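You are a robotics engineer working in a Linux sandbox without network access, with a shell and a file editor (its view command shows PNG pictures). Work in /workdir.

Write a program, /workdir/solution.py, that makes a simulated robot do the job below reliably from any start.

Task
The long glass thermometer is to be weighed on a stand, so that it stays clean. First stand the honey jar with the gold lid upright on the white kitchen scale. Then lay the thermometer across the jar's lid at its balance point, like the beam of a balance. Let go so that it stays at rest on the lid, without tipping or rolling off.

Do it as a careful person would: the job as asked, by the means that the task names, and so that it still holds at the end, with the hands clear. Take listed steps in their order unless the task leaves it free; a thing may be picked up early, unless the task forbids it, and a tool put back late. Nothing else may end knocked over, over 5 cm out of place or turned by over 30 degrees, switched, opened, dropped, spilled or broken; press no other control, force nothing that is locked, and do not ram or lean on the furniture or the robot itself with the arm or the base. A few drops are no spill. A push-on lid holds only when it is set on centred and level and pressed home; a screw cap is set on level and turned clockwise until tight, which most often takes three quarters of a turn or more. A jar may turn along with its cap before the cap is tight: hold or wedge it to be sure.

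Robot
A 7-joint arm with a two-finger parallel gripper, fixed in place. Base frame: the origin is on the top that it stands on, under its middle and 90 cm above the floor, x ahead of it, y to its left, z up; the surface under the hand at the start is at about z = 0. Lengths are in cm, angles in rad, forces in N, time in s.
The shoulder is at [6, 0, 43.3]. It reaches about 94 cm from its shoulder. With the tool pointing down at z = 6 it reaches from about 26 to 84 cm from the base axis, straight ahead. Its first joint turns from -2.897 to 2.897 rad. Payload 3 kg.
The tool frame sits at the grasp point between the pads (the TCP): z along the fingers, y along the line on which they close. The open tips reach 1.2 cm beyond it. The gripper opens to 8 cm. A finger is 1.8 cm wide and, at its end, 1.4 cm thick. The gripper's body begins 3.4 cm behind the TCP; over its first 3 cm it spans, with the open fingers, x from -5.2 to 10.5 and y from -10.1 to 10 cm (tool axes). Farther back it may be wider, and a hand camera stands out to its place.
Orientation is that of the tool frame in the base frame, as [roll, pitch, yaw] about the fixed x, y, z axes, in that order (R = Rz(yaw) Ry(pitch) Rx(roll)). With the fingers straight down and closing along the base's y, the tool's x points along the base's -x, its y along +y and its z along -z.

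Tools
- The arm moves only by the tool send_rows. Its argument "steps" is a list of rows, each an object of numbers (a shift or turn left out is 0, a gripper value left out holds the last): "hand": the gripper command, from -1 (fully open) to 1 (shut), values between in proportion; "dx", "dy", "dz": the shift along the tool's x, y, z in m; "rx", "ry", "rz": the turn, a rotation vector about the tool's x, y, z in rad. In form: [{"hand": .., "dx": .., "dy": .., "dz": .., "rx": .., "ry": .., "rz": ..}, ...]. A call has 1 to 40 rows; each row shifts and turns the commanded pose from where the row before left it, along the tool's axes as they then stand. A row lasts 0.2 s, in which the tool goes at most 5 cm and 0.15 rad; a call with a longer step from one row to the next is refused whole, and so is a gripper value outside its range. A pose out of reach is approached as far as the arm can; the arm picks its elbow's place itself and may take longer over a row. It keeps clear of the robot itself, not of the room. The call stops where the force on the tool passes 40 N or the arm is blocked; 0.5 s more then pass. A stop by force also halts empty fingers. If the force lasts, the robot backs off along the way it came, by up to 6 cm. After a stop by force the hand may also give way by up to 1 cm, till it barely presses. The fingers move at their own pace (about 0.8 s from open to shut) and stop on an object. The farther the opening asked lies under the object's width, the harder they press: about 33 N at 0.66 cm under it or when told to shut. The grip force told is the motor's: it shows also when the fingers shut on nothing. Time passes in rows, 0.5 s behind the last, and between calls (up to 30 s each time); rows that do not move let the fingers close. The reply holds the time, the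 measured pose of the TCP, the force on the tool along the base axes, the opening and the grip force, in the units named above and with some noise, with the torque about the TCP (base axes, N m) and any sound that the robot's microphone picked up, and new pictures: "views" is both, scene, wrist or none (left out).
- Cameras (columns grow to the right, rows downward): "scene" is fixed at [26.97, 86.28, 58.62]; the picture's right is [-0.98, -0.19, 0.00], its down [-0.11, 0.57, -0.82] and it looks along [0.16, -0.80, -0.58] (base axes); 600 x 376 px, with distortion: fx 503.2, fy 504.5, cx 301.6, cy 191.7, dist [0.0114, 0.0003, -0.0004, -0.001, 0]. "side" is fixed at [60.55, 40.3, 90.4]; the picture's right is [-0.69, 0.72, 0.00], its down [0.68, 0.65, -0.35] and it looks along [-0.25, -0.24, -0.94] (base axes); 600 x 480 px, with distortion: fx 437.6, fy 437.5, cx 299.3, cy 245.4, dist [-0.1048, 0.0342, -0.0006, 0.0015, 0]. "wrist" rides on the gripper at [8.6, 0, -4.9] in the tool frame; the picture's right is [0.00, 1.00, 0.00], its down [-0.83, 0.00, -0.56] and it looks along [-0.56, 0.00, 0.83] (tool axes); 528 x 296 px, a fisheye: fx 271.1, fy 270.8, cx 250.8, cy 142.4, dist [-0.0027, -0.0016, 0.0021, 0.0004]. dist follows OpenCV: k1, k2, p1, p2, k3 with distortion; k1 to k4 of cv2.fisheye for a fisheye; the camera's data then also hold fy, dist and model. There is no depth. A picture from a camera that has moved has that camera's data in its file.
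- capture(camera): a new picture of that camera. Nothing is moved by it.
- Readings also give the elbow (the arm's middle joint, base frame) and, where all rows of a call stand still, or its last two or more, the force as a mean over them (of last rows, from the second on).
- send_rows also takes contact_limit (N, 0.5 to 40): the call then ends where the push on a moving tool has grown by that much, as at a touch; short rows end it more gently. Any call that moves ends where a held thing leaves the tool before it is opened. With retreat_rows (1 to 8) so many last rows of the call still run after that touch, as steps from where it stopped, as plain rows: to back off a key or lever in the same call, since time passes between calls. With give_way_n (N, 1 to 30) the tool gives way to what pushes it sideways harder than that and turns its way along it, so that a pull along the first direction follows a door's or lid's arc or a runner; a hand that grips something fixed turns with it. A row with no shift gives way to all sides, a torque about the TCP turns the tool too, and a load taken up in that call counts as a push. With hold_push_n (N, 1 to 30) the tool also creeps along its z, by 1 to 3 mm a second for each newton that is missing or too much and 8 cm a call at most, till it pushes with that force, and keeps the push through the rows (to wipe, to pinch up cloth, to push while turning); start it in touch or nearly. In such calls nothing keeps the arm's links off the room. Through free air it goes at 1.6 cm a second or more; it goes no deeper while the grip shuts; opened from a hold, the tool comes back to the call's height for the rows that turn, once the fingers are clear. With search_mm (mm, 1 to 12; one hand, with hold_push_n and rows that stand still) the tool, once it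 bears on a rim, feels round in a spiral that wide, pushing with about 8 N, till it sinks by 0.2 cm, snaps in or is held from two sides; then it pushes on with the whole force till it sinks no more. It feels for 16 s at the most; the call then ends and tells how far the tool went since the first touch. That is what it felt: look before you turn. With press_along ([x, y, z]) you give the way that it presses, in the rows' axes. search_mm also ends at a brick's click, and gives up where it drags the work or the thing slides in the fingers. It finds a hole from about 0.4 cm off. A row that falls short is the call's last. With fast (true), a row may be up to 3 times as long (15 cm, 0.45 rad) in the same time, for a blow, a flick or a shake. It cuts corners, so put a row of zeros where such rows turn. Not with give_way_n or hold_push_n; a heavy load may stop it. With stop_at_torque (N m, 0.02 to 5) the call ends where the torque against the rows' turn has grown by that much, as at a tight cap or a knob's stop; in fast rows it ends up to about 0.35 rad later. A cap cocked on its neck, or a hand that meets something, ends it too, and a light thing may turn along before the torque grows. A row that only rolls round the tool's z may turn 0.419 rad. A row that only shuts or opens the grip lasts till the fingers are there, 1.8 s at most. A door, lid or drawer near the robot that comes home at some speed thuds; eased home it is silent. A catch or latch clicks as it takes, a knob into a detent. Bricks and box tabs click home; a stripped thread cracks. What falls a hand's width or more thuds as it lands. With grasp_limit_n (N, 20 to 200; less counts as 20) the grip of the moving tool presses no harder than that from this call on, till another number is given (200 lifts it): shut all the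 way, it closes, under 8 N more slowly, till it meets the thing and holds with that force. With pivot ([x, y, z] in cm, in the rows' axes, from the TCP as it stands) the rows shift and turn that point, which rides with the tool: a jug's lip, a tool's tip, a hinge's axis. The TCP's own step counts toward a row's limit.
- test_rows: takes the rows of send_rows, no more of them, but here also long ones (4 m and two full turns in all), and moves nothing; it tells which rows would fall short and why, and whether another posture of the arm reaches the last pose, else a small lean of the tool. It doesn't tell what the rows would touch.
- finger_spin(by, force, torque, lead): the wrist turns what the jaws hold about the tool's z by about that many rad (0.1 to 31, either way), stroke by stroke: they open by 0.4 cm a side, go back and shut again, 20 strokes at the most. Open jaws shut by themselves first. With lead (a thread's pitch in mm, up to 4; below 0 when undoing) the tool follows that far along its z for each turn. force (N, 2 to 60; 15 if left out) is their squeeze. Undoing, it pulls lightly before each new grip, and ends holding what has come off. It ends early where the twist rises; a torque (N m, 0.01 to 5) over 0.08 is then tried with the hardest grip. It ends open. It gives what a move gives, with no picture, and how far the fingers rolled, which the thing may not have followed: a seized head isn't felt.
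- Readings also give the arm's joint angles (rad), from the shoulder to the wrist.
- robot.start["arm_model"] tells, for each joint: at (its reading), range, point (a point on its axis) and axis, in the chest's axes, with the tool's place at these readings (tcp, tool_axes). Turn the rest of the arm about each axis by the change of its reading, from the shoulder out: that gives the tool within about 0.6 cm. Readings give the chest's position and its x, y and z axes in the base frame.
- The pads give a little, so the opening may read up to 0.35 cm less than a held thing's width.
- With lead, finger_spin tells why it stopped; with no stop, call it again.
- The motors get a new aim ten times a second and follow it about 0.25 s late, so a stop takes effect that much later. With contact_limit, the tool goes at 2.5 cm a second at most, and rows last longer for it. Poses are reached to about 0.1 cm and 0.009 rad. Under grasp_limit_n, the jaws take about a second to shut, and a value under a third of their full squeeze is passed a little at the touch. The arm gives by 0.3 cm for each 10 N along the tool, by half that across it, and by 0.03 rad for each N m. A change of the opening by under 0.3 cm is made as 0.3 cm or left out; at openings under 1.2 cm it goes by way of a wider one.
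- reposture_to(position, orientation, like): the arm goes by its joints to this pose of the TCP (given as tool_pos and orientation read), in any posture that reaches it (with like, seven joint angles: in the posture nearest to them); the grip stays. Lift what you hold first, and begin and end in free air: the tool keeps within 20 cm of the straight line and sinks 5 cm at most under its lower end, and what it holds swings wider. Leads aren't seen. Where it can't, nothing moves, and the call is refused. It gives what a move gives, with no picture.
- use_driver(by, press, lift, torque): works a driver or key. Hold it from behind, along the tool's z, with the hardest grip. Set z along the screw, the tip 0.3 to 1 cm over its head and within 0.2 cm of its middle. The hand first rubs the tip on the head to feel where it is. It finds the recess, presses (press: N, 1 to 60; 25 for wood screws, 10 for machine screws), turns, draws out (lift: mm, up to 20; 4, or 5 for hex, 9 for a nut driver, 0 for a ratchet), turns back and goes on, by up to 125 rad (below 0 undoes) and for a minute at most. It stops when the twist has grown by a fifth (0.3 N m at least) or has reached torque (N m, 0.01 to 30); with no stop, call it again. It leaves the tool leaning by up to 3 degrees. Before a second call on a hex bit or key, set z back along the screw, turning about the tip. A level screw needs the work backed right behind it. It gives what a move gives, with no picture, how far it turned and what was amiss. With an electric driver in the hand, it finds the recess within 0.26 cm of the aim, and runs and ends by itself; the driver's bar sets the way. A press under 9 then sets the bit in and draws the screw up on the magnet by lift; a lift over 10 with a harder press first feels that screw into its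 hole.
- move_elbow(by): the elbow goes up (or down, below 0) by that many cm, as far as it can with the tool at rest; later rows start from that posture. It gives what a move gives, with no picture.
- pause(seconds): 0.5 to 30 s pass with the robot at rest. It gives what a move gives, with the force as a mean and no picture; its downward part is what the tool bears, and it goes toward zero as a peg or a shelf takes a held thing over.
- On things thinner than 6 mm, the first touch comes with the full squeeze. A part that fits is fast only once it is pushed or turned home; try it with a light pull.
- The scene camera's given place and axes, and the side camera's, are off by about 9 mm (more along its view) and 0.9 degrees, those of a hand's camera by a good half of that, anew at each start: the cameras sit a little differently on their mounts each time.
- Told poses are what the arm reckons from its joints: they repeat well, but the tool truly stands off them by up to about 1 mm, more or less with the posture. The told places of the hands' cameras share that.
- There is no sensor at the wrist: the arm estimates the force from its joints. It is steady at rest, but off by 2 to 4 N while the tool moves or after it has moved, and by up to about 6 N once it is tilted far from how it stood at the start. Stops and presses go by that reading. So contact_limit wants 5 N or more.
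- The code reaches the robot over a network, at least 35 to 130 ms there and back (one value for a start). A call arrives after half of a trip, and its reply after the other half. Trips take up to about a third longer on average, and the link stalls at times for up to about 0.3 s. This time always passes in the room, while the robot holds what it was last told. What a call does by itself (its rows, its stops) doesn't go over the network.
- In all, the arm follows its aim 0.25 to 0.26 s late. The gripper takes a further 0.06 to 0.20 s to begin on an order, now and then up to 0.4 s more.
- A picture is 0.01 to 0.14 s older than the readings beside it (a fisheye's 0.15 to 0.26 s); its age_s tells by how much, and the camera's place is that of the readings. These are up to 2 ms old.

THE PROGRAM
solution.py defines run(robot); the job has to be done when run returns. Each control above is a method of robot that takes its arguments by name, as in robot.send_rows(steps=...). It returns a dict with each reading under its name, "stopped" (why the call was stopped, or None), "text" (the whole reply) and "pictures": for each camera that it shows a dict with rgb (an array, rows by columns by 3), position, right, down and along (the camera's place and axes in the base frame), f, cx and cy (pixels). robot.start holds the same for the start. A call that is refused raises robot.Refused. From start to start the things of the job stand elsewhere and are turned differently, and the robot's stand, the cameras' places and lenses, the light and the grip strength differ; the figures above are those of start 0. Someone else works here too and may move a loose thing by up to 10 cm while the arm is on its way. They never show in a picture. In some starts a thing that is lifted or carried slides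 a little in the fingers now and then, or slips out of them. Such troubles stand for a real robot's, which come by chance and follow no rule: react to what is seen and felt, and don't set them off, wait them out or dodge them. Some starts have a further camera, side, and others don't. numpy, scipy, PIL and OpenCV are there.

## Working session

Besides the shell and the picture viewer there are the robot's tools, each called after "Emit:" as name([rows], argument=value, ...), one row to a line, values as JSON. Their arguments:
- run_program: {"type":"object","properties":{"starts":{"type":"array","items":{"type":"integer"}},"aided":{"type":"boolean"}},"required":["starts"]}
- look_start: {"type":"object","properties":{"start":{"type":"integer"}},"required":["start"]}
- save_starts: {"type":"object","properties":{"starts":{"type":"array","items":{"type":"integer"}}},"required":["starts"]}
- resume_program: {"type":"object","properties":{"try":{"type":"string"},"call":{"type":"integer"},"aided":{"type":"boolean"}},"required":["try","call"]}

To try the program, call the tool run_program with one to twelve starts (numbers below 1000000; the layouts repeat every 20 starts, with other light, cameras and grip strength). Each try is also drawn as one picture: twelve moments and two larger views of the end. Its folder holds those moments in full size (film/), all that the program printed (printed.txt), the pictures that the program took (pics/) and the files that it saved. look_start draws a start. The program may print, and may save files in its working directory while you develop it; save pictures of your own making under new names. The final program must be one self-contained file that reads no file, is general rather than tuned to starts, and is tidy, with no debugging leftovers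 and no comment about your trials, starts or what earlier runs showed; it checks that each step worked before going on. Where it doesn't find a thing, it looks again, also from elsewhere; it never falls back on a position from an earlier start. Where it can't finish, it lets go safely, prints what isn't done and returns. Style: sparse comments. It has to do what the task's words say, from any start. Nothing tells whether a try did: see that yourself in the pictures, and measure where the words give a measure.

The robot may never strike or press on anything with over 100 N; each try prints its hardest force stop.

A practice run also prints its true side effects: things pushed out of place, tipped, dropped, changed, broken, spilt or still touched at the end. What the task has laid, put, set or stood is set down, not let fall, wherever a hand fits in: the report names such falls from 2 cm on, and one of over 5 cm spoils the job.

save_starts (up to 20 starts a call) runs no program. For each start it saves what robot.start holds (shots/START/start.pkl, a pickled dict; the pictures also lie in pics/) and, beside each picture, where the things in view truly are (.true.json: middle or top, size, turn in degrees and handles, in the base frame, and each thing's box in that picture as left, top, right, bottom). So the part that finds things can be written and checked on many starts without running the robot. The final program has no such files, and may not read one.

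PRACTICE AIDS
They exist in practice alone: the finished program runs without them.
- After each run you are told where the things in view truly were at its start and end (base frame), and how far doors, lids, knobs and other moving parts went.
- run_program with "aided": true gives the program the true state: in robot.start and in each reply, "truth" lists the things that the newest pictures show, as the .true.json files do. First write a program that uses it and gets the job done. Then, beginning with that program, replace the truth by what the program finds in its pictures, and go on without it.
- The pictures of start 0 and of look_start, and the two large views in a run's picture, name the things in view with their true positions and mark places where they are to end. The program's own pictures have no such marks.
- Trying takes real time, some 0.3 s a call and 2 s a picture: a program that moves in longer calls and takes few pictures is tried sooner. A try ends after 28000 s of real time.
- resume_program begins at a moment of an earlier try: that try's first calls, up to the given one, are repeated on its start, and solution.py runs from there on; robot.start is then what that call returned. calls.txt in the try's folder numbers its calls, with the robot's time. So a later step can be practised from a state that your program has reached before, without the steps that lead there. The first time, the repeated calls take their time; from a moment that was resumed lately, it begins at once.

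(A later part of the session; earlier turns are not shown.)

View /workdir/dev/m_scene_0.png

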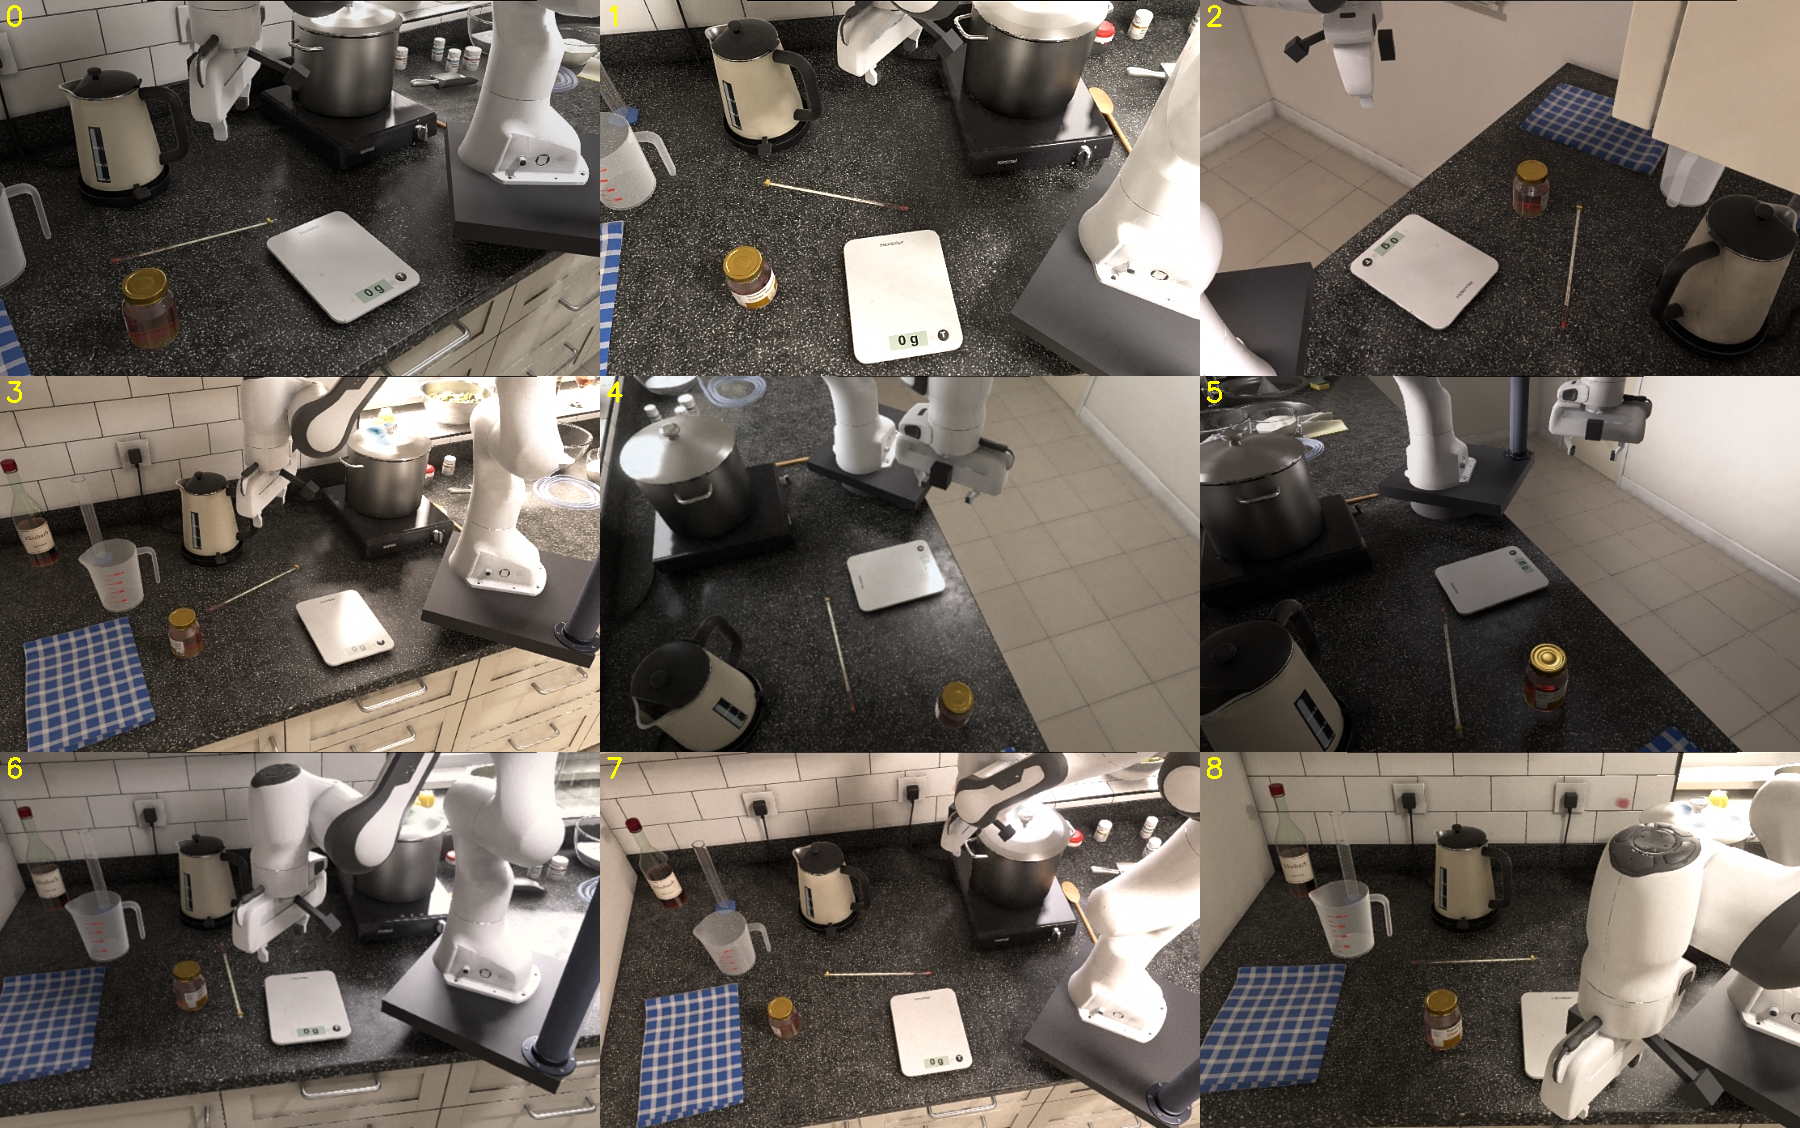

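View /workdir/dev/m_scene_9.png

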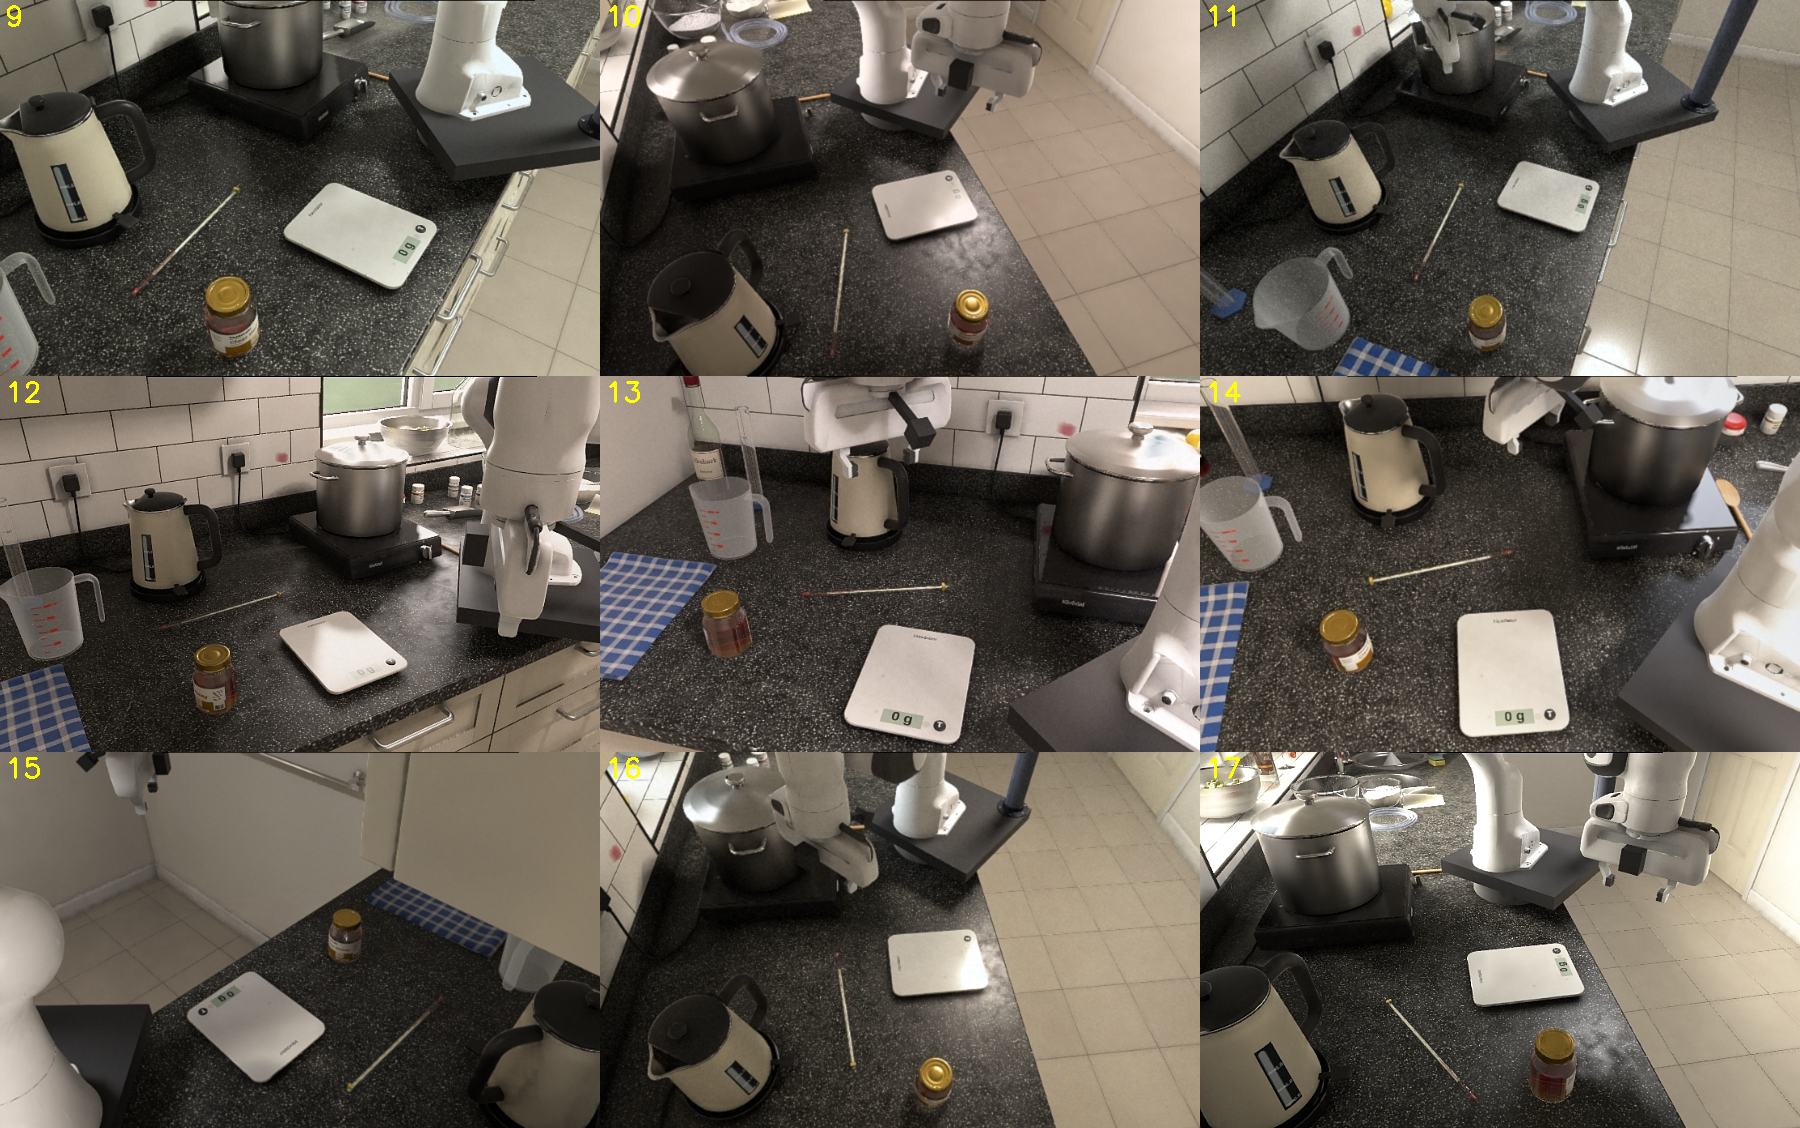

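View /workdir/dev/m_wrist_0.png

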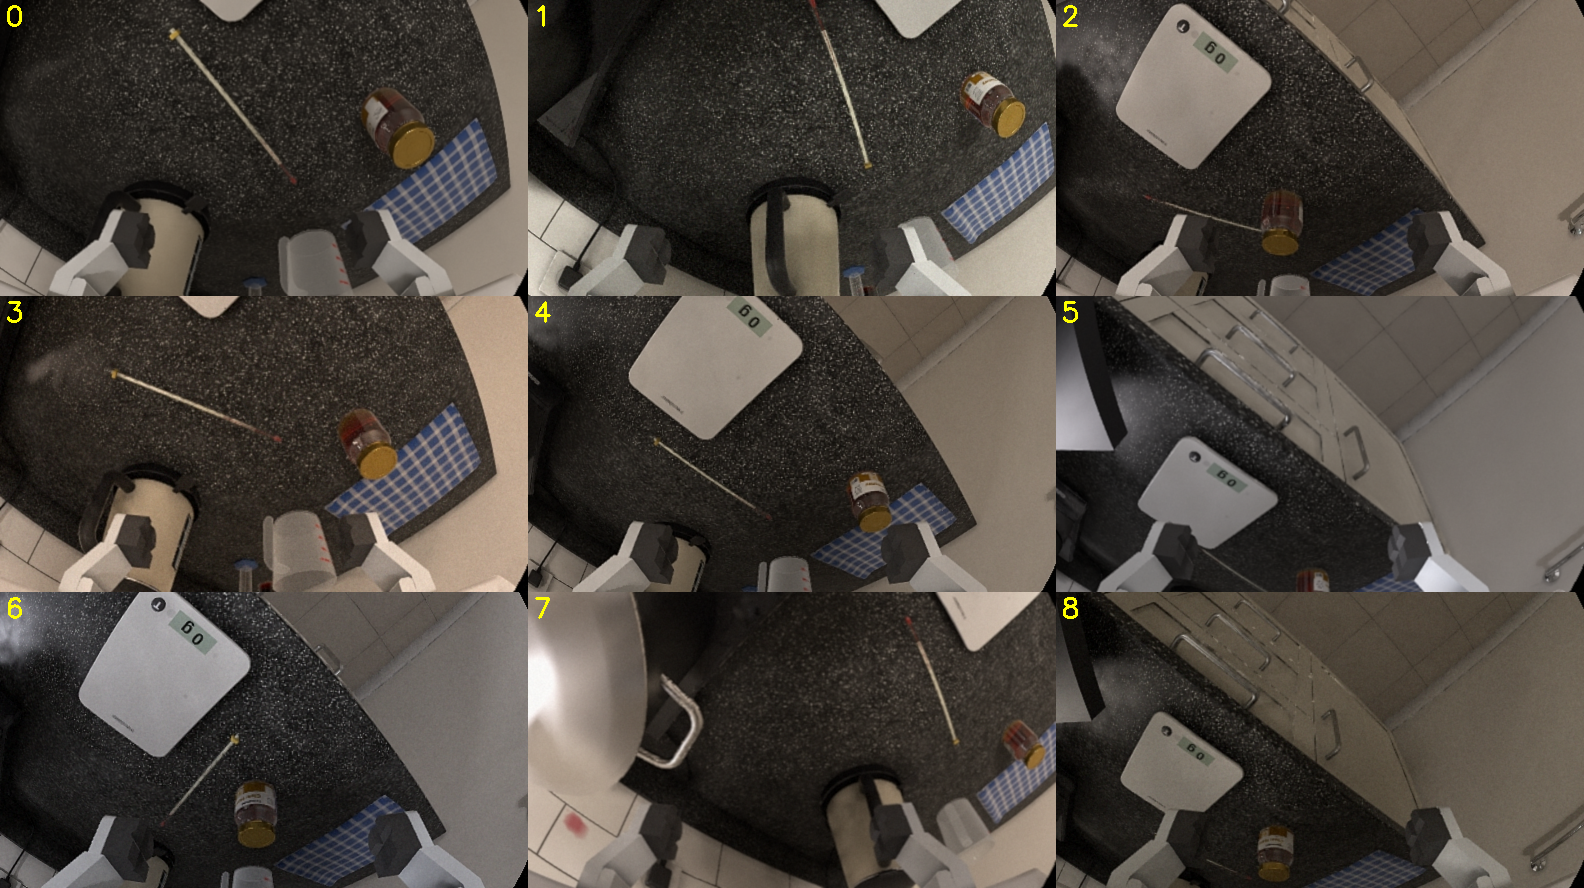

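View /workdir/dev/m_side_0.png

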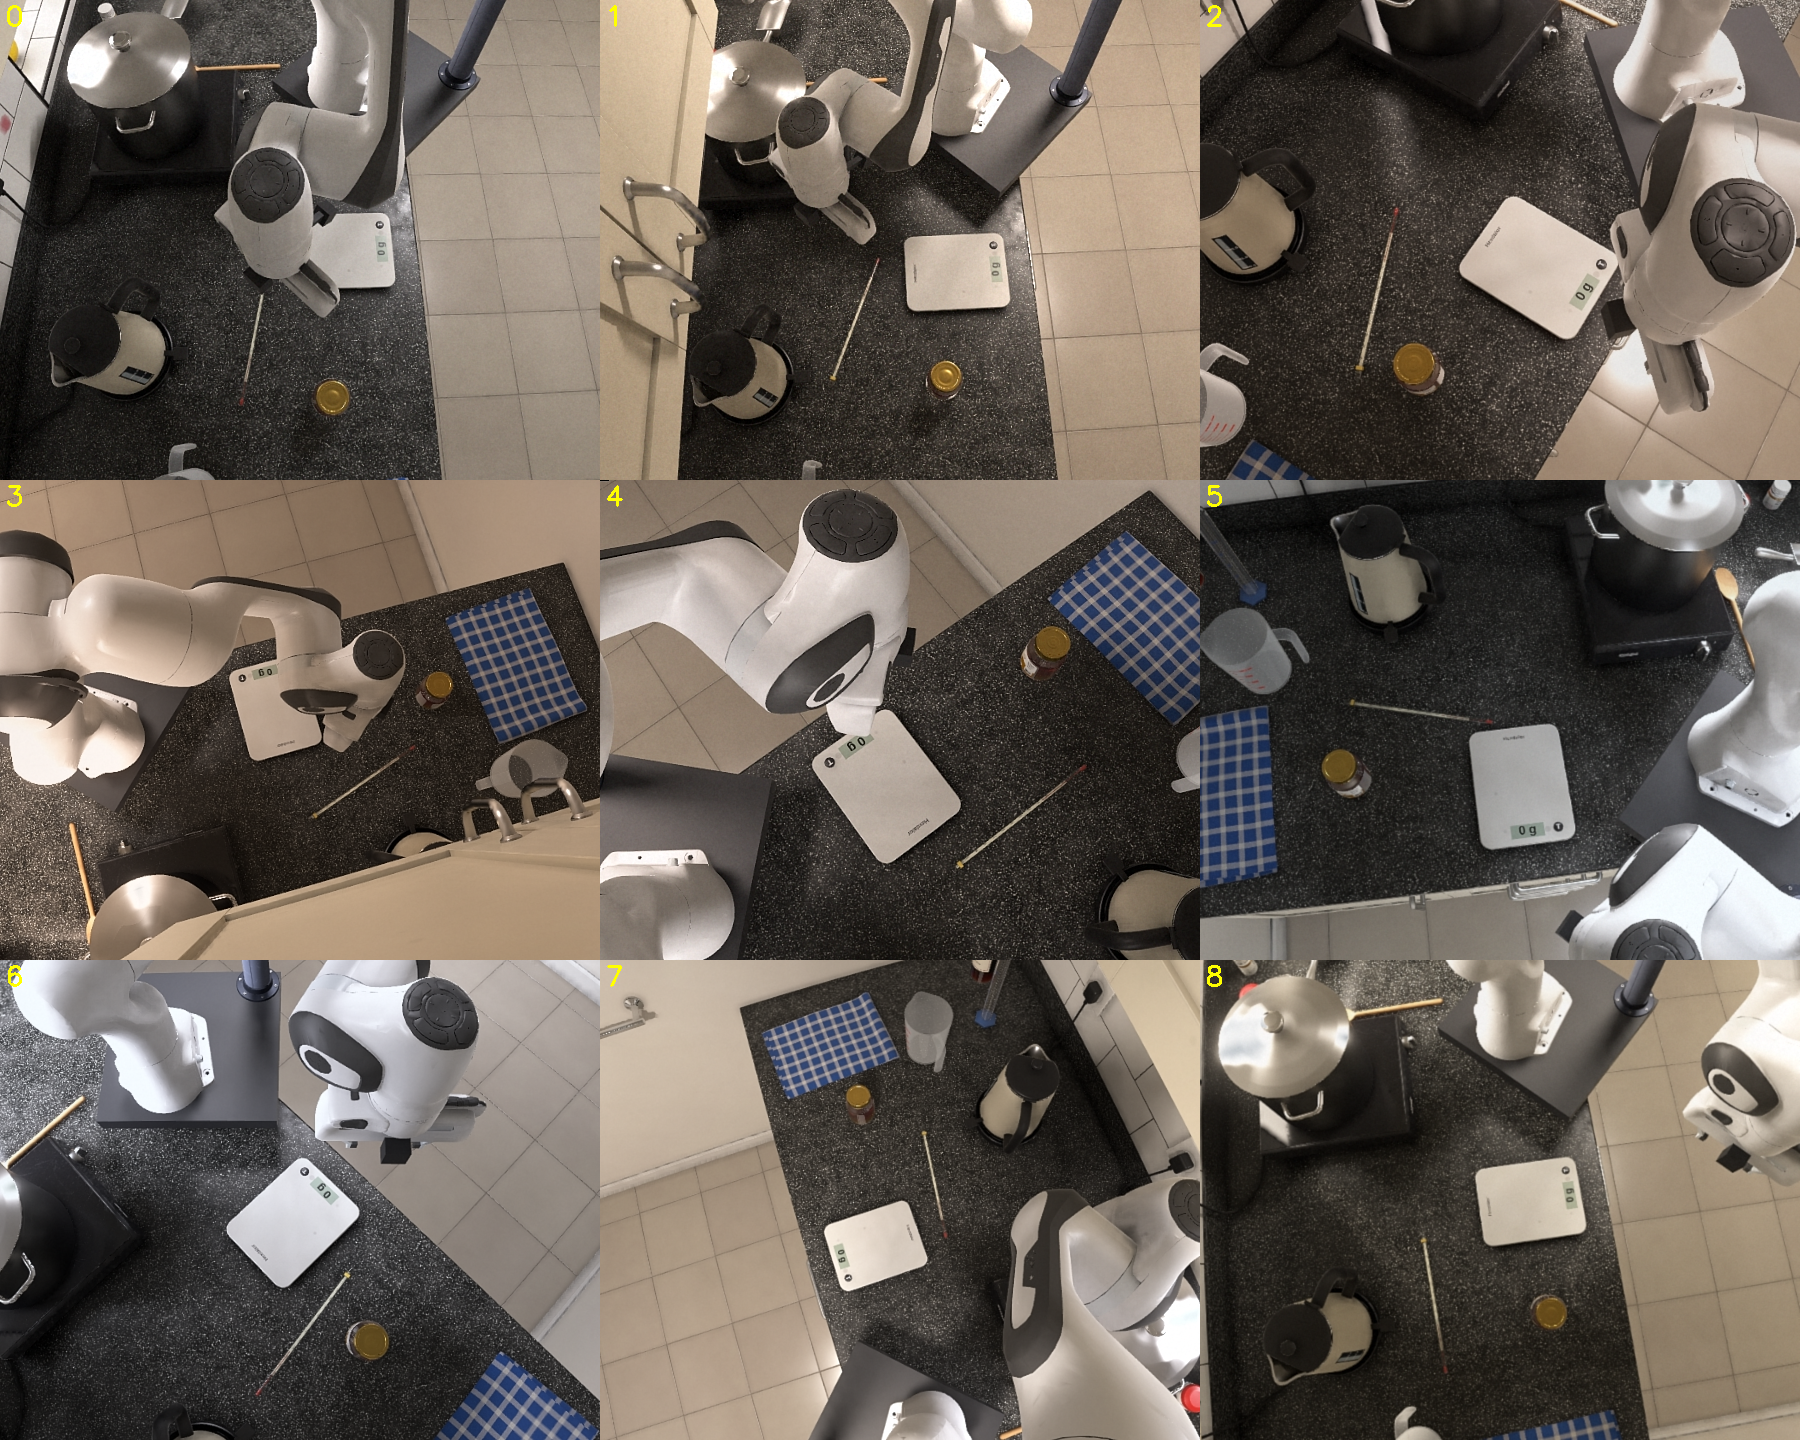

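```bash
cd /workdir; python3 - <<'E'
import json,glob
for s in range(20):
    T={}
    for f in glob.glob(f'shots/{s}/pics/*.true.json'):
        for t in json.load(open(f))['things']: T[t['name']]=t
    print(s,[(k,T[k]['centre'],T[k].get('yaw'),T[k].get('size') if s in(0,1) else '') for k in ('kettle','measuring jug','stock pot','induction plate') if k in T])
E
cat > solution.py <<'E'
import json
import numpy as np
from scipy.spatial.transform import Rotation as Rot

def down(psi):
    return Rot.from_euler('xyz',[np.pi,0,np.pi+psi]).as_matrix()

class Arm:
    def __init__(s,robot):
        s.r=robot; s.last=robot.start; s.T={}
        s.note(robot.start)
    def note(s,rep):
        s.last=rep
        for t in (rep.get('truth') or []):
            if isinstance(t,dict): s.T[t['name']]=t
        return rep
    @property
    def p(s): return np.array(s.last['tool_pos'],float)
    @property
    def R(s): return Rot.from_euler('xyz',s.last['orientation']).as_matrix()
    def move(s,p,R=None,step=4.0,hand=None,**kw):
        p=np.array(p,float); p0,R0=s.p,s.R
        R=R0 if R is None else R
        w=Rot.from_matrix(R0.T@R).as_rotvec()
        n=int(max(1,np.ceil(np.linalg.norm(p-p0)/step),np.ceil(np.linalg.norm(w)/0.14)))
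        rows=[]
        for i in range(n):
            Ri=R0@Rot.from_rotvec(w*i/n).as_matrix()
            d=Ri.T@(p-p0)/n/100
            row=dict(dx=d[0],dy=d[1],dz=d[2],rx=w[0]/n,ry=w[1]/n,rz=w[2]/n)
            if hand is not None: row['hand']=hand
            rows.append({k:float(v) for k,v in row.items()})
        rep=s.note(s.r.send_rows(steps=rows,**kw))
        s.show('move',p)
        return rep
    def show(s,tag,p=None):
        l=s.last
        print(tag,None if p is None else np.round(p,2),l['clock'],l['tool_pos'],l['orientation'],'F',l['ft_force'],l['ft_torque'],'gap',l['finger_gap'],l['grasp_force'],l['stopped'])
    def grip(s,h,n=1,**kw):
        rep=s.note(s.r.send_rows(steps=[{'hand':h}]*n,**kw)); s.show('grip'); return rep
    def tr(s):
        for k in ('honey jar','lid','lab thermometer'):
            t=s.T.get(k); print('   ',k,t and (t['centre'],t['yaw'],t['tilt'],t['foot_top_z']))

def run(robot):
    a=Arm(robot)
    print(type(robot.start.get('truth')),str(robot.start.get('truth'))[:300])
    print([m for m in dir(robot) if not m.startswith('_')])
    jar=np.array(a.T['lid']['centre']); pan=np.array(a.T['kitchen scale pan']['top']); th=a.T['lab thermometer']
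    psi=np.radians(40)
    a.move([jar[0],jar[1],30],down(psi),views='both')
    print(a.last['text'])
    print(list(a.last['pictures']))
    a.move([jar[0],jar[1],16],down(psi),views='wrist')
    a.move([jar[0],jar[1],12],down(psi),views='wrist')
    a.move([jar[0],jar[1],7.1],down(psi),step=1,contact_limit=8,views='both')
    a.grip(1,views='both'); a.tr()
    a.move([jar[0],jar[1],10.1],down(psi),step=1,views='both'); a.tr()
    a.move([pan[0],pan[1],10.1],down(psi),step=3,views='both'); a.tr()
    a.move([pan[0],pan[1],8.0],down(psi),step=0.3,contact_limit=6,views='both'); a.tr()
    print(a.last['text'])
    a.grip(-1,views='both'); a.tr()
    a.move([pan[0],pan[1],22],down(psi),views='both'); a.tr()
    c=np.array(th['centre']); psi=(np.radians(th['yaw'])+np.pi/3)%np.pi-np.pi/3
    a.move([c[0],c[1],22],down(psi),views='wrist')
    a.move([c[0],c[1],12],down(psi),views='wrist',hand=0.3)
    a.move([c[0],c[1],4],down(psi),views='wrist',step=2,contact_limit=8)
    a.move([c[0],c[1],0.5],down(psi),step=0.3,contact_limit=6,views='wrist')
    print(a.last['text'])
    a.move([c[0],c[1],1.35],down(psi),step=0.3)
    a.grip(1,views='both',grasp_limit_n=20); a.tr()
    a.move([c[0],c[1],16],down(psi),step=2,views='both'); a.tr()
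    a.move([pan[0],pan[1],16],down(psi),step=2,views='both'); a.tr()
    a.move([pan[0],pan[1],13.6],down(psi),step=1,views='both'); a.tr()
    a.move([pan[0],pan[1],12.5],down(psi),step=0.1,contact_limit=5,views='both'); a.tr()
    a.grip(0.6,views='both'); a.tr()
    a.grip(0.6,n=5,views='both'); a.tr()
    a.grip(-0.5,views='both'); a.tr()
    a.move([pan[0],pan[1],22],down(psi),step=2,views='both'); a.tr()
    a.note(robot.pause(seconds=5))
    a.note(robot.capture(camera='wrist')); a.tr()
E
```

```text
0 [('kettle', [75.1, 8.2, 11.4], -165.0, [21.9, 15.6, 19.6]), ('measuring jug', [85.9, 36.5, 7.3], -135.0, [17.3, 12.0, 14.5])]
1 [('kettle', [75.1, 8.2, 11.4], -165.0, [21.9, 15.6, 19.6]), ('stock pot', [38.5, -27.2, 16.1], -127.0, [30.8, 24.3, 19.1]), ('induction plate', [37.1, -25.8, 3.3], -135.0, [29.0, 34.0, 6.5])]
2 []
3 [('kettle', [75.1, 8.2, 11.4], -165.0, '')]
4 []
5 []
6 []
7 [('kettle', [78.6, 11.7, 11.4], -165.0, ''), ('stock pot', [42.1, -23.7, 16.1], -127.0, ''), ('induction plate', [40.6, -22.3, 3.3], -135.0, '')]
8 []
9 [('kettle', [75.1, 8.2, 11.4], -165.0, ''), ('stock pot', [38.5, -27.2, 16.1], -127.0, ''), ('induction plate', [37.1, -25.8, 3.3], -135.0, '')]
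10 []
11 [('kettle', [75.1, 8.2, 11.4], -165.0, ''), ('stock pot', [38.5, -27.2, 16.1], -127.0, ''), ('induction plate', [37.1, -25.8, 3.3], -135.0, '')]
12 []
13 []
14 [('kettle', [75.1, 8.2, 11.4], -165.0, ''), ('stock pot', [38.5, -27.2, 16.1], -127.0, ''), ('induction plate', [37.1, -25.8, 3.3], -135.0, '')]
15 []
16 [('kettle', [78.6, 11.7, 11.4], -165.0, ''), ('stock pot', [42.1, -23.7, 16.1], -127.0, ''), ('induction plate', [40.6, -22.3, 3.3], -135.0, '')]
17 []
18 [('kettle', [75.1, 8.2, 11.4], -165.0, ''), ('stock pot', [38.5, -27.2, 16.1], -127.0, ''), ('induction plate', [37.1, -25.8, 3.3], -135.0, '')]
19 [('kettle', [75.1, 8.2, 11.4], -165.0, ''), ('stock pot', [38.5, -27.2, 16.1], -127.0, '')]
```

Emit:
run_program(starts=[0], aided=true)

```text
start 0: the program ran to its end; ended at 49 s after 26 calls; force stops 0; side effects: honey jar tipped; thermometer was dropped, not set down; picture: runs/002_start0/film.png
truly, at the start (base frame, cm): honey jar middle [56.0, 43.6, 4.8], turned 49.0 degrees; kitchen scale pan top [33.1, 23.5, 1.8], turned -135.0 degrees; lab thermometer middle [56.8, 23.6, 0.6], turned -145.0 degrees; lid middle [56.0, 43.6, 9.3], turned 49.0 degrees; kitchen scale middle [31.8, 24.8, 0.9], turned -135.0 degrees; kettle switch middle [70.2, 16.9, 3.8], turned to 0.0 degrees (shut 0.0, open 14.0); kettle lid middle [77.8, 8.8, 21.5], turned to -0.0 degrees (shut 0.0, open 82.0); kitchen scale tare button middle [21.8, 26.9, 1.9], slid to -0.0 (shut 0.0, open 0.2); kettle middle [75.1, 8.2, 11.4], turned -165.0 degrees; kettle base middle [78.1, 9.0, 1.2], turned -165.0 degrees; measuring jug middle [85.9, 36.5, 7.3], turned -135.0 degrees
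truly, at the end (base frame, cm): honey jar middle [36.4, 26.5, 5.3], turned 127.0 degrees; kitchen scale pan top [32.5, 23.0, 1.8], turned -137.0 degrees; lab thermometer middle [21.1, 24.3, 2.3], turned -130.0 degrees; lid middle [33.1, 23.4, 5.4], turned 127.0 degrees; kitchen scale middle [31.3, 24.3, 0.9], turned -137.0 degrees; kitchen scale tare button middle [21.4, 26.8, 1.9], slid to -0.0 (shut 0.0, open 0.2); narrow top drawer middle [32.5, 17.0, -15.2], slid to 0.0 (shut 0.0, open 42.0); kettle switch middle [70.2, 16.9, 3.8], turned to 0.0 degrees (shut 0.0, open 14.0)
truly, parts that move: kettle switch turns from 0 (shut) to 14 (open) degrees: 0 at the start, 0 to 0 on the way, 0 at the end; kettle lid turns from 0 (shut) to 82 (open) degrees: -0 at the start, -0 to -0 on the way, -0 at the end; kitchen scale tare button slides from 0 (shut) to 2 (open) mm: -0 at the start, -0 to -0 on the way, -0 at the end; narrow top drawer slides from 0 (shut) to 420 (open) mm: 0 at the start, 0 to 0 on the way, 0 at the end
.3, -0.4, -1.5] [-0.09, 0.01, -0.01] gap 0.99 18.3 None
    honey jar ([36.4, 26.5, 5.3], 127.0, 88, [0.8, 9.7])
    lid ([33.1, 23.4, 5.4], 127.0, 88, [1.7, 9.1])
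    lab thermometer ([56.7, 23.6, 15.2], -145.0, 2, [14.2, 16.2])
move [33.1 23.5 16. ] 33.8 [33.07, 23.68, 16.09] [3.14, 0.0, -2.536] F [-2.1, -0.7, -0.6] [0.08, -0.25, 0.01] gap 0.99 18.3 None
    honey jar ([36.4, 26.5, 5.3], 127.0, 88, [0.8, 9.7])
    lid ([33.1, 23.4, 5.4], 127.0, 88, [1.7, 9.1])
    lab thermometer ([33.1, 23.7, 15.3], -145.0, 2, [14.4, 16.2])
move [33.1 23.5 13.6] 35.0 [33.18, 23.41, 13.51] [3.138, -0.002, -2.536] F [-2.3, -2.2, -0.3] [0.16, -0.29, 0.02] gap 0.99 18.1 None
    honey jar ([36.4, 26.5, 5.3], 127.0, 88, [0.8, 9.7])
    lid ([33.1, 23.4, 5.4], 127.0, 88, [1.7, 9.1])
    lab thermometer ([33.2, 23.5, 12.7], -145.0, 2, [11.8, 13.6])
move [33.1 23.5 12.5] 37.7 [33.12, 23.59, 12.52] [-3.136, 0.002, -2.529] F [-0.2, -0.1, 0.3] [-0.1, -0.1, 0.07] gap 0.99 18.6 None
    honey jar ([36.4, 26.5, 5.3], 127.0, 88, [0.8, 9.7])
    lid ([33.1, 23.4, 5.4], 127.0, 88, [1.7, 9.1])
    lab thermometer ([33.2, 23.6, 11.7], -145.0, 2, [10.8, 12.7])
grip None 38.7 [33.12, 23.59, 12.53] [-3.136, 0.002, -2.529] F [-0.4, -0.1, 0.3] [-0.09, -0.14, 0.08] gap 1.58 0.0 None
    honey jar ([36.4, 26.5, 5.3], 127.0, 88, [0.8, 9.7])
    lid ([33.1, 23.4, 5.4], 127.0, 88, [1.7, 9.1])
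    lab thermometer ([23.8, 22.1, 2.4], -129.0, 127, [0.9, 4.0])
grip None 40.3 [33.12, 23.59, 12.53] [-3.136, 0.002, -2.529] F [-0.4, -0.1, 0.2] [-0.09, -0.13, 0.06] gap 1.58 0.0 None
    honey jar ([36.4, 26.5, 5.3], 127.0, 88, [0.8, 9.7])
    lid ([33.1, 23.4, 5.4], 127.0, 88, [1.7, 9.1])
    lab thermometer ([21.1, 24.3, 2.3], -130.0, 135, [1.6, 3.1])
grip None 41.4 [33.12, 23.59, 12.53] [-3.136, 0.002, -2.529] F [-0.4, -0.2, 0.2] [-0.07, -0.14, 0.08] gap 5.98 0.1 None
    honey jar ([36.4, 26.5, 5.3], 127.0, 88, [0.8, 9.7])
    lid ([33.1, 23.4, 5.4], 127.0, 88, [1.7, 9.1])
    lab thermometer ([21.1, 24.3, 2.3], -130.0, 135, [1.6, 3.1])
move [33.1 23.5 22. ] 43.0 [33.05, 23.49, 22.04] [3.14, -0.004, -2.527] F [0.4, -1.1, -1.2] [0.06, 0.01, -0.08] gap 5.98 0.0 None
    honey jar ([36.4, 26.5, 5.3], 127.0, 88, [0.8, 9.7])
    lid ([33.1, 23.4, 5.4], 127.0, 88, [1.7, 9.1])
    lab thermometer ([21.1, 24.3, 2.3], -130.0, 135, [1.6, 3.1])
    honey jar ([36.4, 26.5, 5.3], 127.0, 88, [0.8, 9.7])
    lid ([33.1, 23.4, 5.4], 127.0, 88, [1.7, 9.1])
    lab thermometer ([21.1, 24.3, 2.3], -130.0, 135, [1.6, 3.1])
```

```bash
cd /workdir; ls -R runs/002_start0 | head -120; head -c 9000 runs/002_start0/printed.txt; cat runs/002_start0/calls.txt | cut -c1-200
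```

```text
runs/002_start0:
calls.txt
film
film.png
pics
printed.txt
solution.py

runs/002_start0/film:
00_0s.png
01_7s.png
02_10s.png
03_12s.png
04_15s.png
05_23s.png
06_31s.png
07_35s.png
08_39s.png
09_40s.png
10_43s.png
11_49s.png

runs/002_start0/pics:
000_scene.json
000_scene.png
000_side.json
000_side.png
000_wrist.json
000_wrist.png
001_scene.json
001_scene.png
001_wrist.json
001_wrist.png
002_wrist.json
002_wrist.png
003_wrist.json
003_wrist.png
004_scene.json
004_scene.png
004_wrist.json
004_wrist.png
005_scene.json
005_scene.png
005_wrist.json
005_wrist.png
006_scene.json
006_scene.png
006_wrist.json
006_wrist.png
007_scene.json
007_scene.png
007_wrist.json
007_wrist.png
008_scene.json
008_scene.png
008_wrist.json
008_wrist.png
009_scene.json
009_scene.png
009_wrist.json
009_wrist.png
010_scene.json
010_scene.png
010_wrist.json
010_wrist.png
011_wrist.json
011_wrist.png
012_wrist.json
012_wrist.png
013_wrist.json
013_wrist.png
015_wrist.json
015_wrist.png
017_scene.json
017_scene.png
017_wrist.json
017_wrist.png
018_scene.json
018_scene.png
018_wrist.json
018_wrist.png
019_scene.json
019_scene.png
019_wrist.json
019_wrist.png
020_scene.json
020_scene.png
020_wrist.json
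020_wrist.png
021_scene.json
021_scene.png
021_wrist.json
021_wrist.png
022_scene.json
022_scene.png
022_wrist.json
022_wrist.png
023_scene.json
023_scene.png
023_wrist.json
023_wrist.png
024_scene.json
024_scene.png
024_wrist.json
024_wrist.png
025_scene.json
025_scene.png
025_wrist.json
025_wrist.png
028_wrist.json
028_wrist.png
<class 'list'> [{'name': 'honey jar', 'centre': [56.0, 43.6, 4.8], 'size': [7.0, 7.0, 9.6], 'yaw': 49.0, 'tilt': 0, 'foot_top_z': [0.0, 9.6]}, {'name': 'kitchen scale pan', 'top': [33.1, 23.5, 1.8], 'size': [14.6, 14.0], 'yaw': -135.0}, {'name': 'lab thermometer', 'centre': [56.8, 23.6, 0.6], 'size': [30.0, 1.1, 1
['Refused', 'start']
move [56.  43.6 30. ] 1.9 [55.95, 43.55, 30.08] [-3.14, 0.0, -2.44] F [-1.0, -0.8, 0.5] [0.0, -0.06, -0.01] gap 8.0 0.1 None
clock: 1.9
tool_pos: [55.95, 43.55, 30.08]
orientation: [-3.14, 0.0, -2.44]
ft_force: [-1.0, -0.8, 0.5]
ft_torque: [0.0, -0.06, -0.01]
finger_gap: 8.0
grasp_force: 0.1
joint angles: [0.572, 0.487, 0.166, 1.74, -0.098, 0.923, 0.077]
elbow: [23.78, 12.99, 67.41]
joints allow a turn about the tool's z of: [2.618, -4.189]
chest position: [0.01, -0.01, 43.28]
chest axes: [[1.0, 0.0, 0.0], [0.0, 1.0, 0.0], [0.0, 0.0, 1.0]]
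['scene', 'wrist']
move [56.  43.6 16. ] 3.2 [56.08, 43.73, 16.04] [-3.14, 0.001, -2.442] F [-1.4, -0.5, 1.6] [0.05, -0.23, -0.03] gap 8.0 0.0 None
move [56.  43.6 12. ] 4.2 [55.91, 43.6, 11.94] [3.136, 0.0, -2.447] F [-1.2, -0.3, 1.7] [0.08, -0.1, -0.03] gap 8.0 0.1 None
move [56.  43.6  7.1] 6.7 [56.02, 43.51, 7.05] [-3.141, -0.004, -2.447] F [-2.3, -1.5, -0.2] [0.11, -0.28, -0.04] gap 8.0 0.0 None
grip None 8.2 [56.0, 43.53, 7.05] [-3.138, -0.002, -2.447] F [-1.5, -1.4, -0.3] [0.2, -0.23, -0.07] gap 6.88 33.3 None
    honey jar ([56.0, 43.5, 4.8], 49.0, 0, [0.0, 9.6])
    lid ([56.0, 43.5, 9.3], 49.0, 0, [8.6, 10.0])
    lab thermometer ([56.8, 23.6, 0.6], -145.0, 0, [0.0, 1.1])
move [56.  43.6 10.1] 9.6 [56.06, 43.56, 10.13] [3.14, 0.0, -2.44] F [-1.5, -0.7, -0.3] [0.09, 0.0, -0.09] gap 6.45 0.0 None
    honey jar ([56.0, 43.9, 4.8], 55.0, 1, [0.0, 9.7])
    lid ([56.1, 44.0, 9.3], 55.0, 1, [8.5, 10.0])
    lab thermometer ([56.8, 23.6, 0.6], -145.0, 0, [0.0, 1.1])
move [33.1 23.5 10.1] 12.3 [33.06, 23.56, 10.07] [-3.14, 0.007, -2.447] F [0.0, -1.6, 0.6] [0.16, -0.07, -0.08] gap 5.83 30.9 None
    honey jar ([36.3, 26.6, 7.0], 76.0, 59, [0.8, 13.3])
    lid ([33.5, 24.0, 9.3], 76.0, 59, [5.7, 12.9])
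    lab thermometer ([56.8, 23.6, 0.6], -145.0, 0, [0.0, 1.1])
move [33.1 23.5  8. ] 14.3 [33.11, 23.54, 8.0] [3.136, 0.002, -2.445] F [-0.3, -1.3, 0.5] [0.2, -0.08, 0.01] gap 5.83 30.7 None
    honey jar ([36.6, 26.9, 6.1], 100.0, 75, [0.5, 11.7])
    lid ([33.5, 24.0, 7.3], 100.0, 75, [3.4, 11.2])
    lab thermometer ([56.8, 23.6, 0.6], -145.0, 0, [0.0, 1.1])
clock: 14.3
tool_pos: [33.11, 23.54, 8.0]
orientation: [3.136, 0.002, -2.445]
ft_force: [-0.3, -1.3, 0.5]
ft_torque: [0.2, -0.08, 0.01]
finger_gap: 5.83
grasp_force: 30.7
joint angles: [0.682, 0.478, -0.03, 2.737, -0.255, -0.075, 0.215]
elbow: [23.1, 13.6, 67.61]
joints allow a turn about the tool's z of: [2.967, -4.712]
chest position: [0.01, -0.01, 43.28]
chest axes: [[1.0, 0.0, 0.0], [0.0, 1.0, 0.0], [0.0, 0.0, 1.0]]
grip None 15.3 [33.11, 23.56, 8.0] [-3.14, -0.004, -2.445] F [-1.4, -2.6, 0.2] [0.22, -0.18, -0.04] gap 8.0 0.1 None
    honey jar ([36.3, 26.5, 5.3], 127.0, 88, [0.8, 9.7])
    lid ([33.1, 23.5, 5.4], 127.0, 88, [1.7, 9.1])
    lab thermometer ([56.8, 23.6, 0.6], -145.0, 0, [0.0, 1.1])
move [33.1 23.5 22. ] 16.6 [33.1, 23.47, 21.94] [3.14, -0.004, -2.438] F [-1.0, 0.0, -0.6] [-0.06, -0.19, -0.12] gap 8.0 0.1 None
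    honey jar ([36.4, 26.5, 5.3], 127.0, 88, [0.8, 9.7])
    lid ([33.1, 23.4, 5.4], 127.0, 88, [1.7, 9.1])
    lab thermometer ([56.8, 23.6, 0.6], -145.0, 0, [0.0, 1.1])
move [56.8 23.6 22. ] 18.5 [56.84, 23.45, 22.06] [3.14, 0.001, -2.536] F [-2.1, -1.6, 0.0] [0.19, -0.3, -0.11] gap 8.0 0.1 None
move [56.8 23.6 12. ] 19.7 [56.79, 23.75, 12.01] [3.14, 0.0, -2.525] F [-1.5, -1.6, 0.9] [0.13, -0.16, -0.04] gap 2.76 0.0 None
move [56.8 23.6  4. ] 23.5 [56.82, 23.5, 4.05] [3.14, 0.002, -2.534] F [0.1, -0.4, 1.3] [-0.06, -0.16, 0.03] gap 2.76 0.0 None
move [56.8 23.6  0.5] 26.4 [56.8, 23.52, 1.23] [3.14, 0.0, -2.534] F [-1.7, -0.7, 0.5] [-0.01, -0.17, 0.01] gap 2.76 0.1 stopped in row 12: the force on the tool changed by as much as was asked; the commanded pose now lies on the row's line, as far along as the tool got
clock: 26.4
tool_pos: [56.8, 23.52, 1.23]
orientation: [3.14, 0.0, -2.534]
ft_force: [-1.7, -0.7, 0.5]
ft_torque: [-0.01, -0.17, 0.01]
finger_gap: 2.76
grasp_force: 0.1
joint angles: [0.363, 0.883, 0.051, 2.007, -0.15, 0.255, -0.066]
elbow: [33.52, 10.89, 57.01]
joints allow a turn about the tool's z of: [2.967, -4.189]
chest position: [0.01, -0.01, 43.28]
chest axes: [[1.0, 0.0, 0.0], [0.0, 1.0, 0.0], [0.0, 0.0, 1.0]]
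stopped in row 12: the force on the tool changed by as much as was asked; the commanded pose now lies on the row's line, as far along as the tool got
move [56.8  23.6   1.35] 27.1 [56.76, 23.64, 1.32] [-3.134, -0.004, -2.526] F [-0.9, -0.5, -1.2] [0.05, -0.06, 0.04] gap 2.76 0.1 None
grip None 28.7 [56.77, 23.64, 1.32] [-3.134, -0.004, -2.526] F [-0.9, -0.4, -1.1] [0.04, -0.09, 0.04] gap 0.99 18.0 None
    honey jar ([36.4, 26.5, 5.3], 127.0, 88, [0.8, 9.7])
    lid ([33.1, 23.4, 5.4], 127.0, 88, [1.7, 9.1])
    lab thermometer ([56.8, 23.7, 0.6], -145.0, 0, [0.0, 1.1])
move [56.8 23.6 16. ] 30.8 [56.73, 23.54, 15.97] [3.14, 0.004, -2.525] F [-0.3, -0.4, -1.5] [-0.09, 0.01, -0.01] gap 0.99 18.3 None
    honey jar ([36.4, 26.5, 5.3], 127.0, 88, [0.8, 9.7])
    lid ([33.1, 23.4, 5.4], 127.0, 88, [1.7, 9.1])
    lab thermometer ([56.7, 23.6, 15.2], -145.0, 2, [14.2, 16.2])
move [33.1 23.5 16. ] 33.8 [33.07, 23.68, 16.09] [3.14, 0.0, -2.536] F [-2.1, -0.7, -0.6] [0.08, -0.25, 0.01] gap 0.99 18.3 None
    honey jar ([36.4, 26.5, 5.3], 127.0, 88, [0.8, 9.7])
    lid ([33.1, 23.4, 5.4], 127.0, 88, [1.7, 9.1])
    lab thermometer ([33.1, 23.7, 15.3], -145.0, 2, [14.4, 16.2])
move [33.1 23.5 13.6] 35.0 [33.18, 23.41, 13.51] [3.138, -0.002, -2.536] F [-2.3, -2.2, -0.3] [0.16, -0.29, 0.02] gap 0.99 18.1 None
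    honey jar ([36.4, 26.5, 5.3], 127.0, 88, [0.8, 9.7])
    lid ([33.1, 23.4, 5.4], 127.0, 88, [1.7, 9.1])
    lab thermometer ([33.2, 23.5, 12.7], -145.0, 2, [11.8, 13.6])
move [33.1 23.5 12.5] 37.7 [33.12, 23.59, 12.52] [-3.136, 0.002, -2.529] F [-0.2, -0.1, 0.3] [-0.1, -0.1, 0.07] gap 0.99 18.6 None
    honey jar ([36.4, 26.5, 5.3], 127.0, 88, [0.8, 9.7])
    lid ([33.1, 23.4, 5.4], 127.0, 88, [1.7, 9.1])
    lab thermometer ([33.2, 23.6, 11.7], -145.0, 2, [10.8, 12.7])
grip None 38.7 [33.12, 23.59, 12.53] [-3.136, 0.002, -2.529] F [-0.4, -0.1, 0.3] [-0.09, -0.14, 0.08] gap 1.58 0.0 None
    honey jar ([36.4, 26.5, 5.3], 127.0, 88, [0.8, 9.7])
    lid ([33.1, 23.4, 5.4], 127.0, 88, [1.7, 9.1])
    lab thermometer ([23.8, 22.1, 2.4], -129.0, 127, [0.9, 4.0])
grip None 40.3 [33.12, 23.59, 12.53] [-3.136, 0.002, -2.529] F [-0.4, -0.1, 0.2] [-0.09, -0.13, 0.06] gap 1.58 0.0 None
    honey jar ([36.4, 26.5, 5.3], 127.0, 88, [0.8, 9.7])
    lid ([33.1, 23.4, 5.4], 127.0, 88, [1.7, 9.1])
    lab thermometer ([21.1, 24.3, 2.3], -130.0, 135, [1.6, 3.1])
grip None 41.4 [33.12, 23.59, 12.53] [-3.136, 0.002, -2.529] F [-0.4, -0.2, 0.2] [-0.07, -0.14, 0.08] gap 5.98 0.1 None
    honey jar ([36.4, 26.5, 5.3], 127.0, 88, [0.8, 9.7])
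    lid ([33.1, 23.4, 5.4], 127.0, 88, [1.7, 9.1])
    lab thermometer ([21.1, 24.3, 2.3], -130.0, 135, [1.6, 3.1])
move [33.1 23.5 22. ] 43.0 [33.05, 23.49, 22.04] [3.14, -0.004, -2.527] F [0.4, -1.1, -1.2] [0.06, 0.01, -0.08] gap 5.98 0.0 None
    honey jar ([36.4, 26.5, 5.3], 127.0, 88, [0.8, 9.7])
    lid ([33.1, 23.4, 5.4], 127.0, 88, [1.7, 9.1])
    lab thermometer ([21.1, 24.3, 2.3], -130.0, 135, [1.6, 3.1])
    honey jar ([36.4, 26.5, 5.3], 127.0, 88, [0.8, 9.7])
    lid ([33.1, 23.4, 5.4], 127.0, 88, [1.7, 9.1])
    lab thermometer ([21.1, 24.3, 2.3], -130.0, 135, [1.6, 3.1])
1 1.9 s send_rows
2 3.2 s send_rows
3 4.2 s send_rows
4 6.7 s send_rows
5 8.2 s send_rows
6 9.6 s send_rows
7 12.3 s send_rows
8 14.3 s send_rows
9 15.3 s send_rows
10 16.6 s send_rows
11 18.5 s send_rows
12 19.7 s send_rows
13 23.5 s send_rows
14 26.4 s send_rows
15 27.1 s send_rows
16 28.7 s send_rows
17 30.8 s send_rows
18 33.8 s send_rows
19 35.0 s send_rows
20 37.7 s send_rows
21 38.7 s send_rows
22 40.3 s send_rows
23 41.4 s send_rows
24 43.0 s send_rows
25 48.6 s pause
26 48.6 s capture
```

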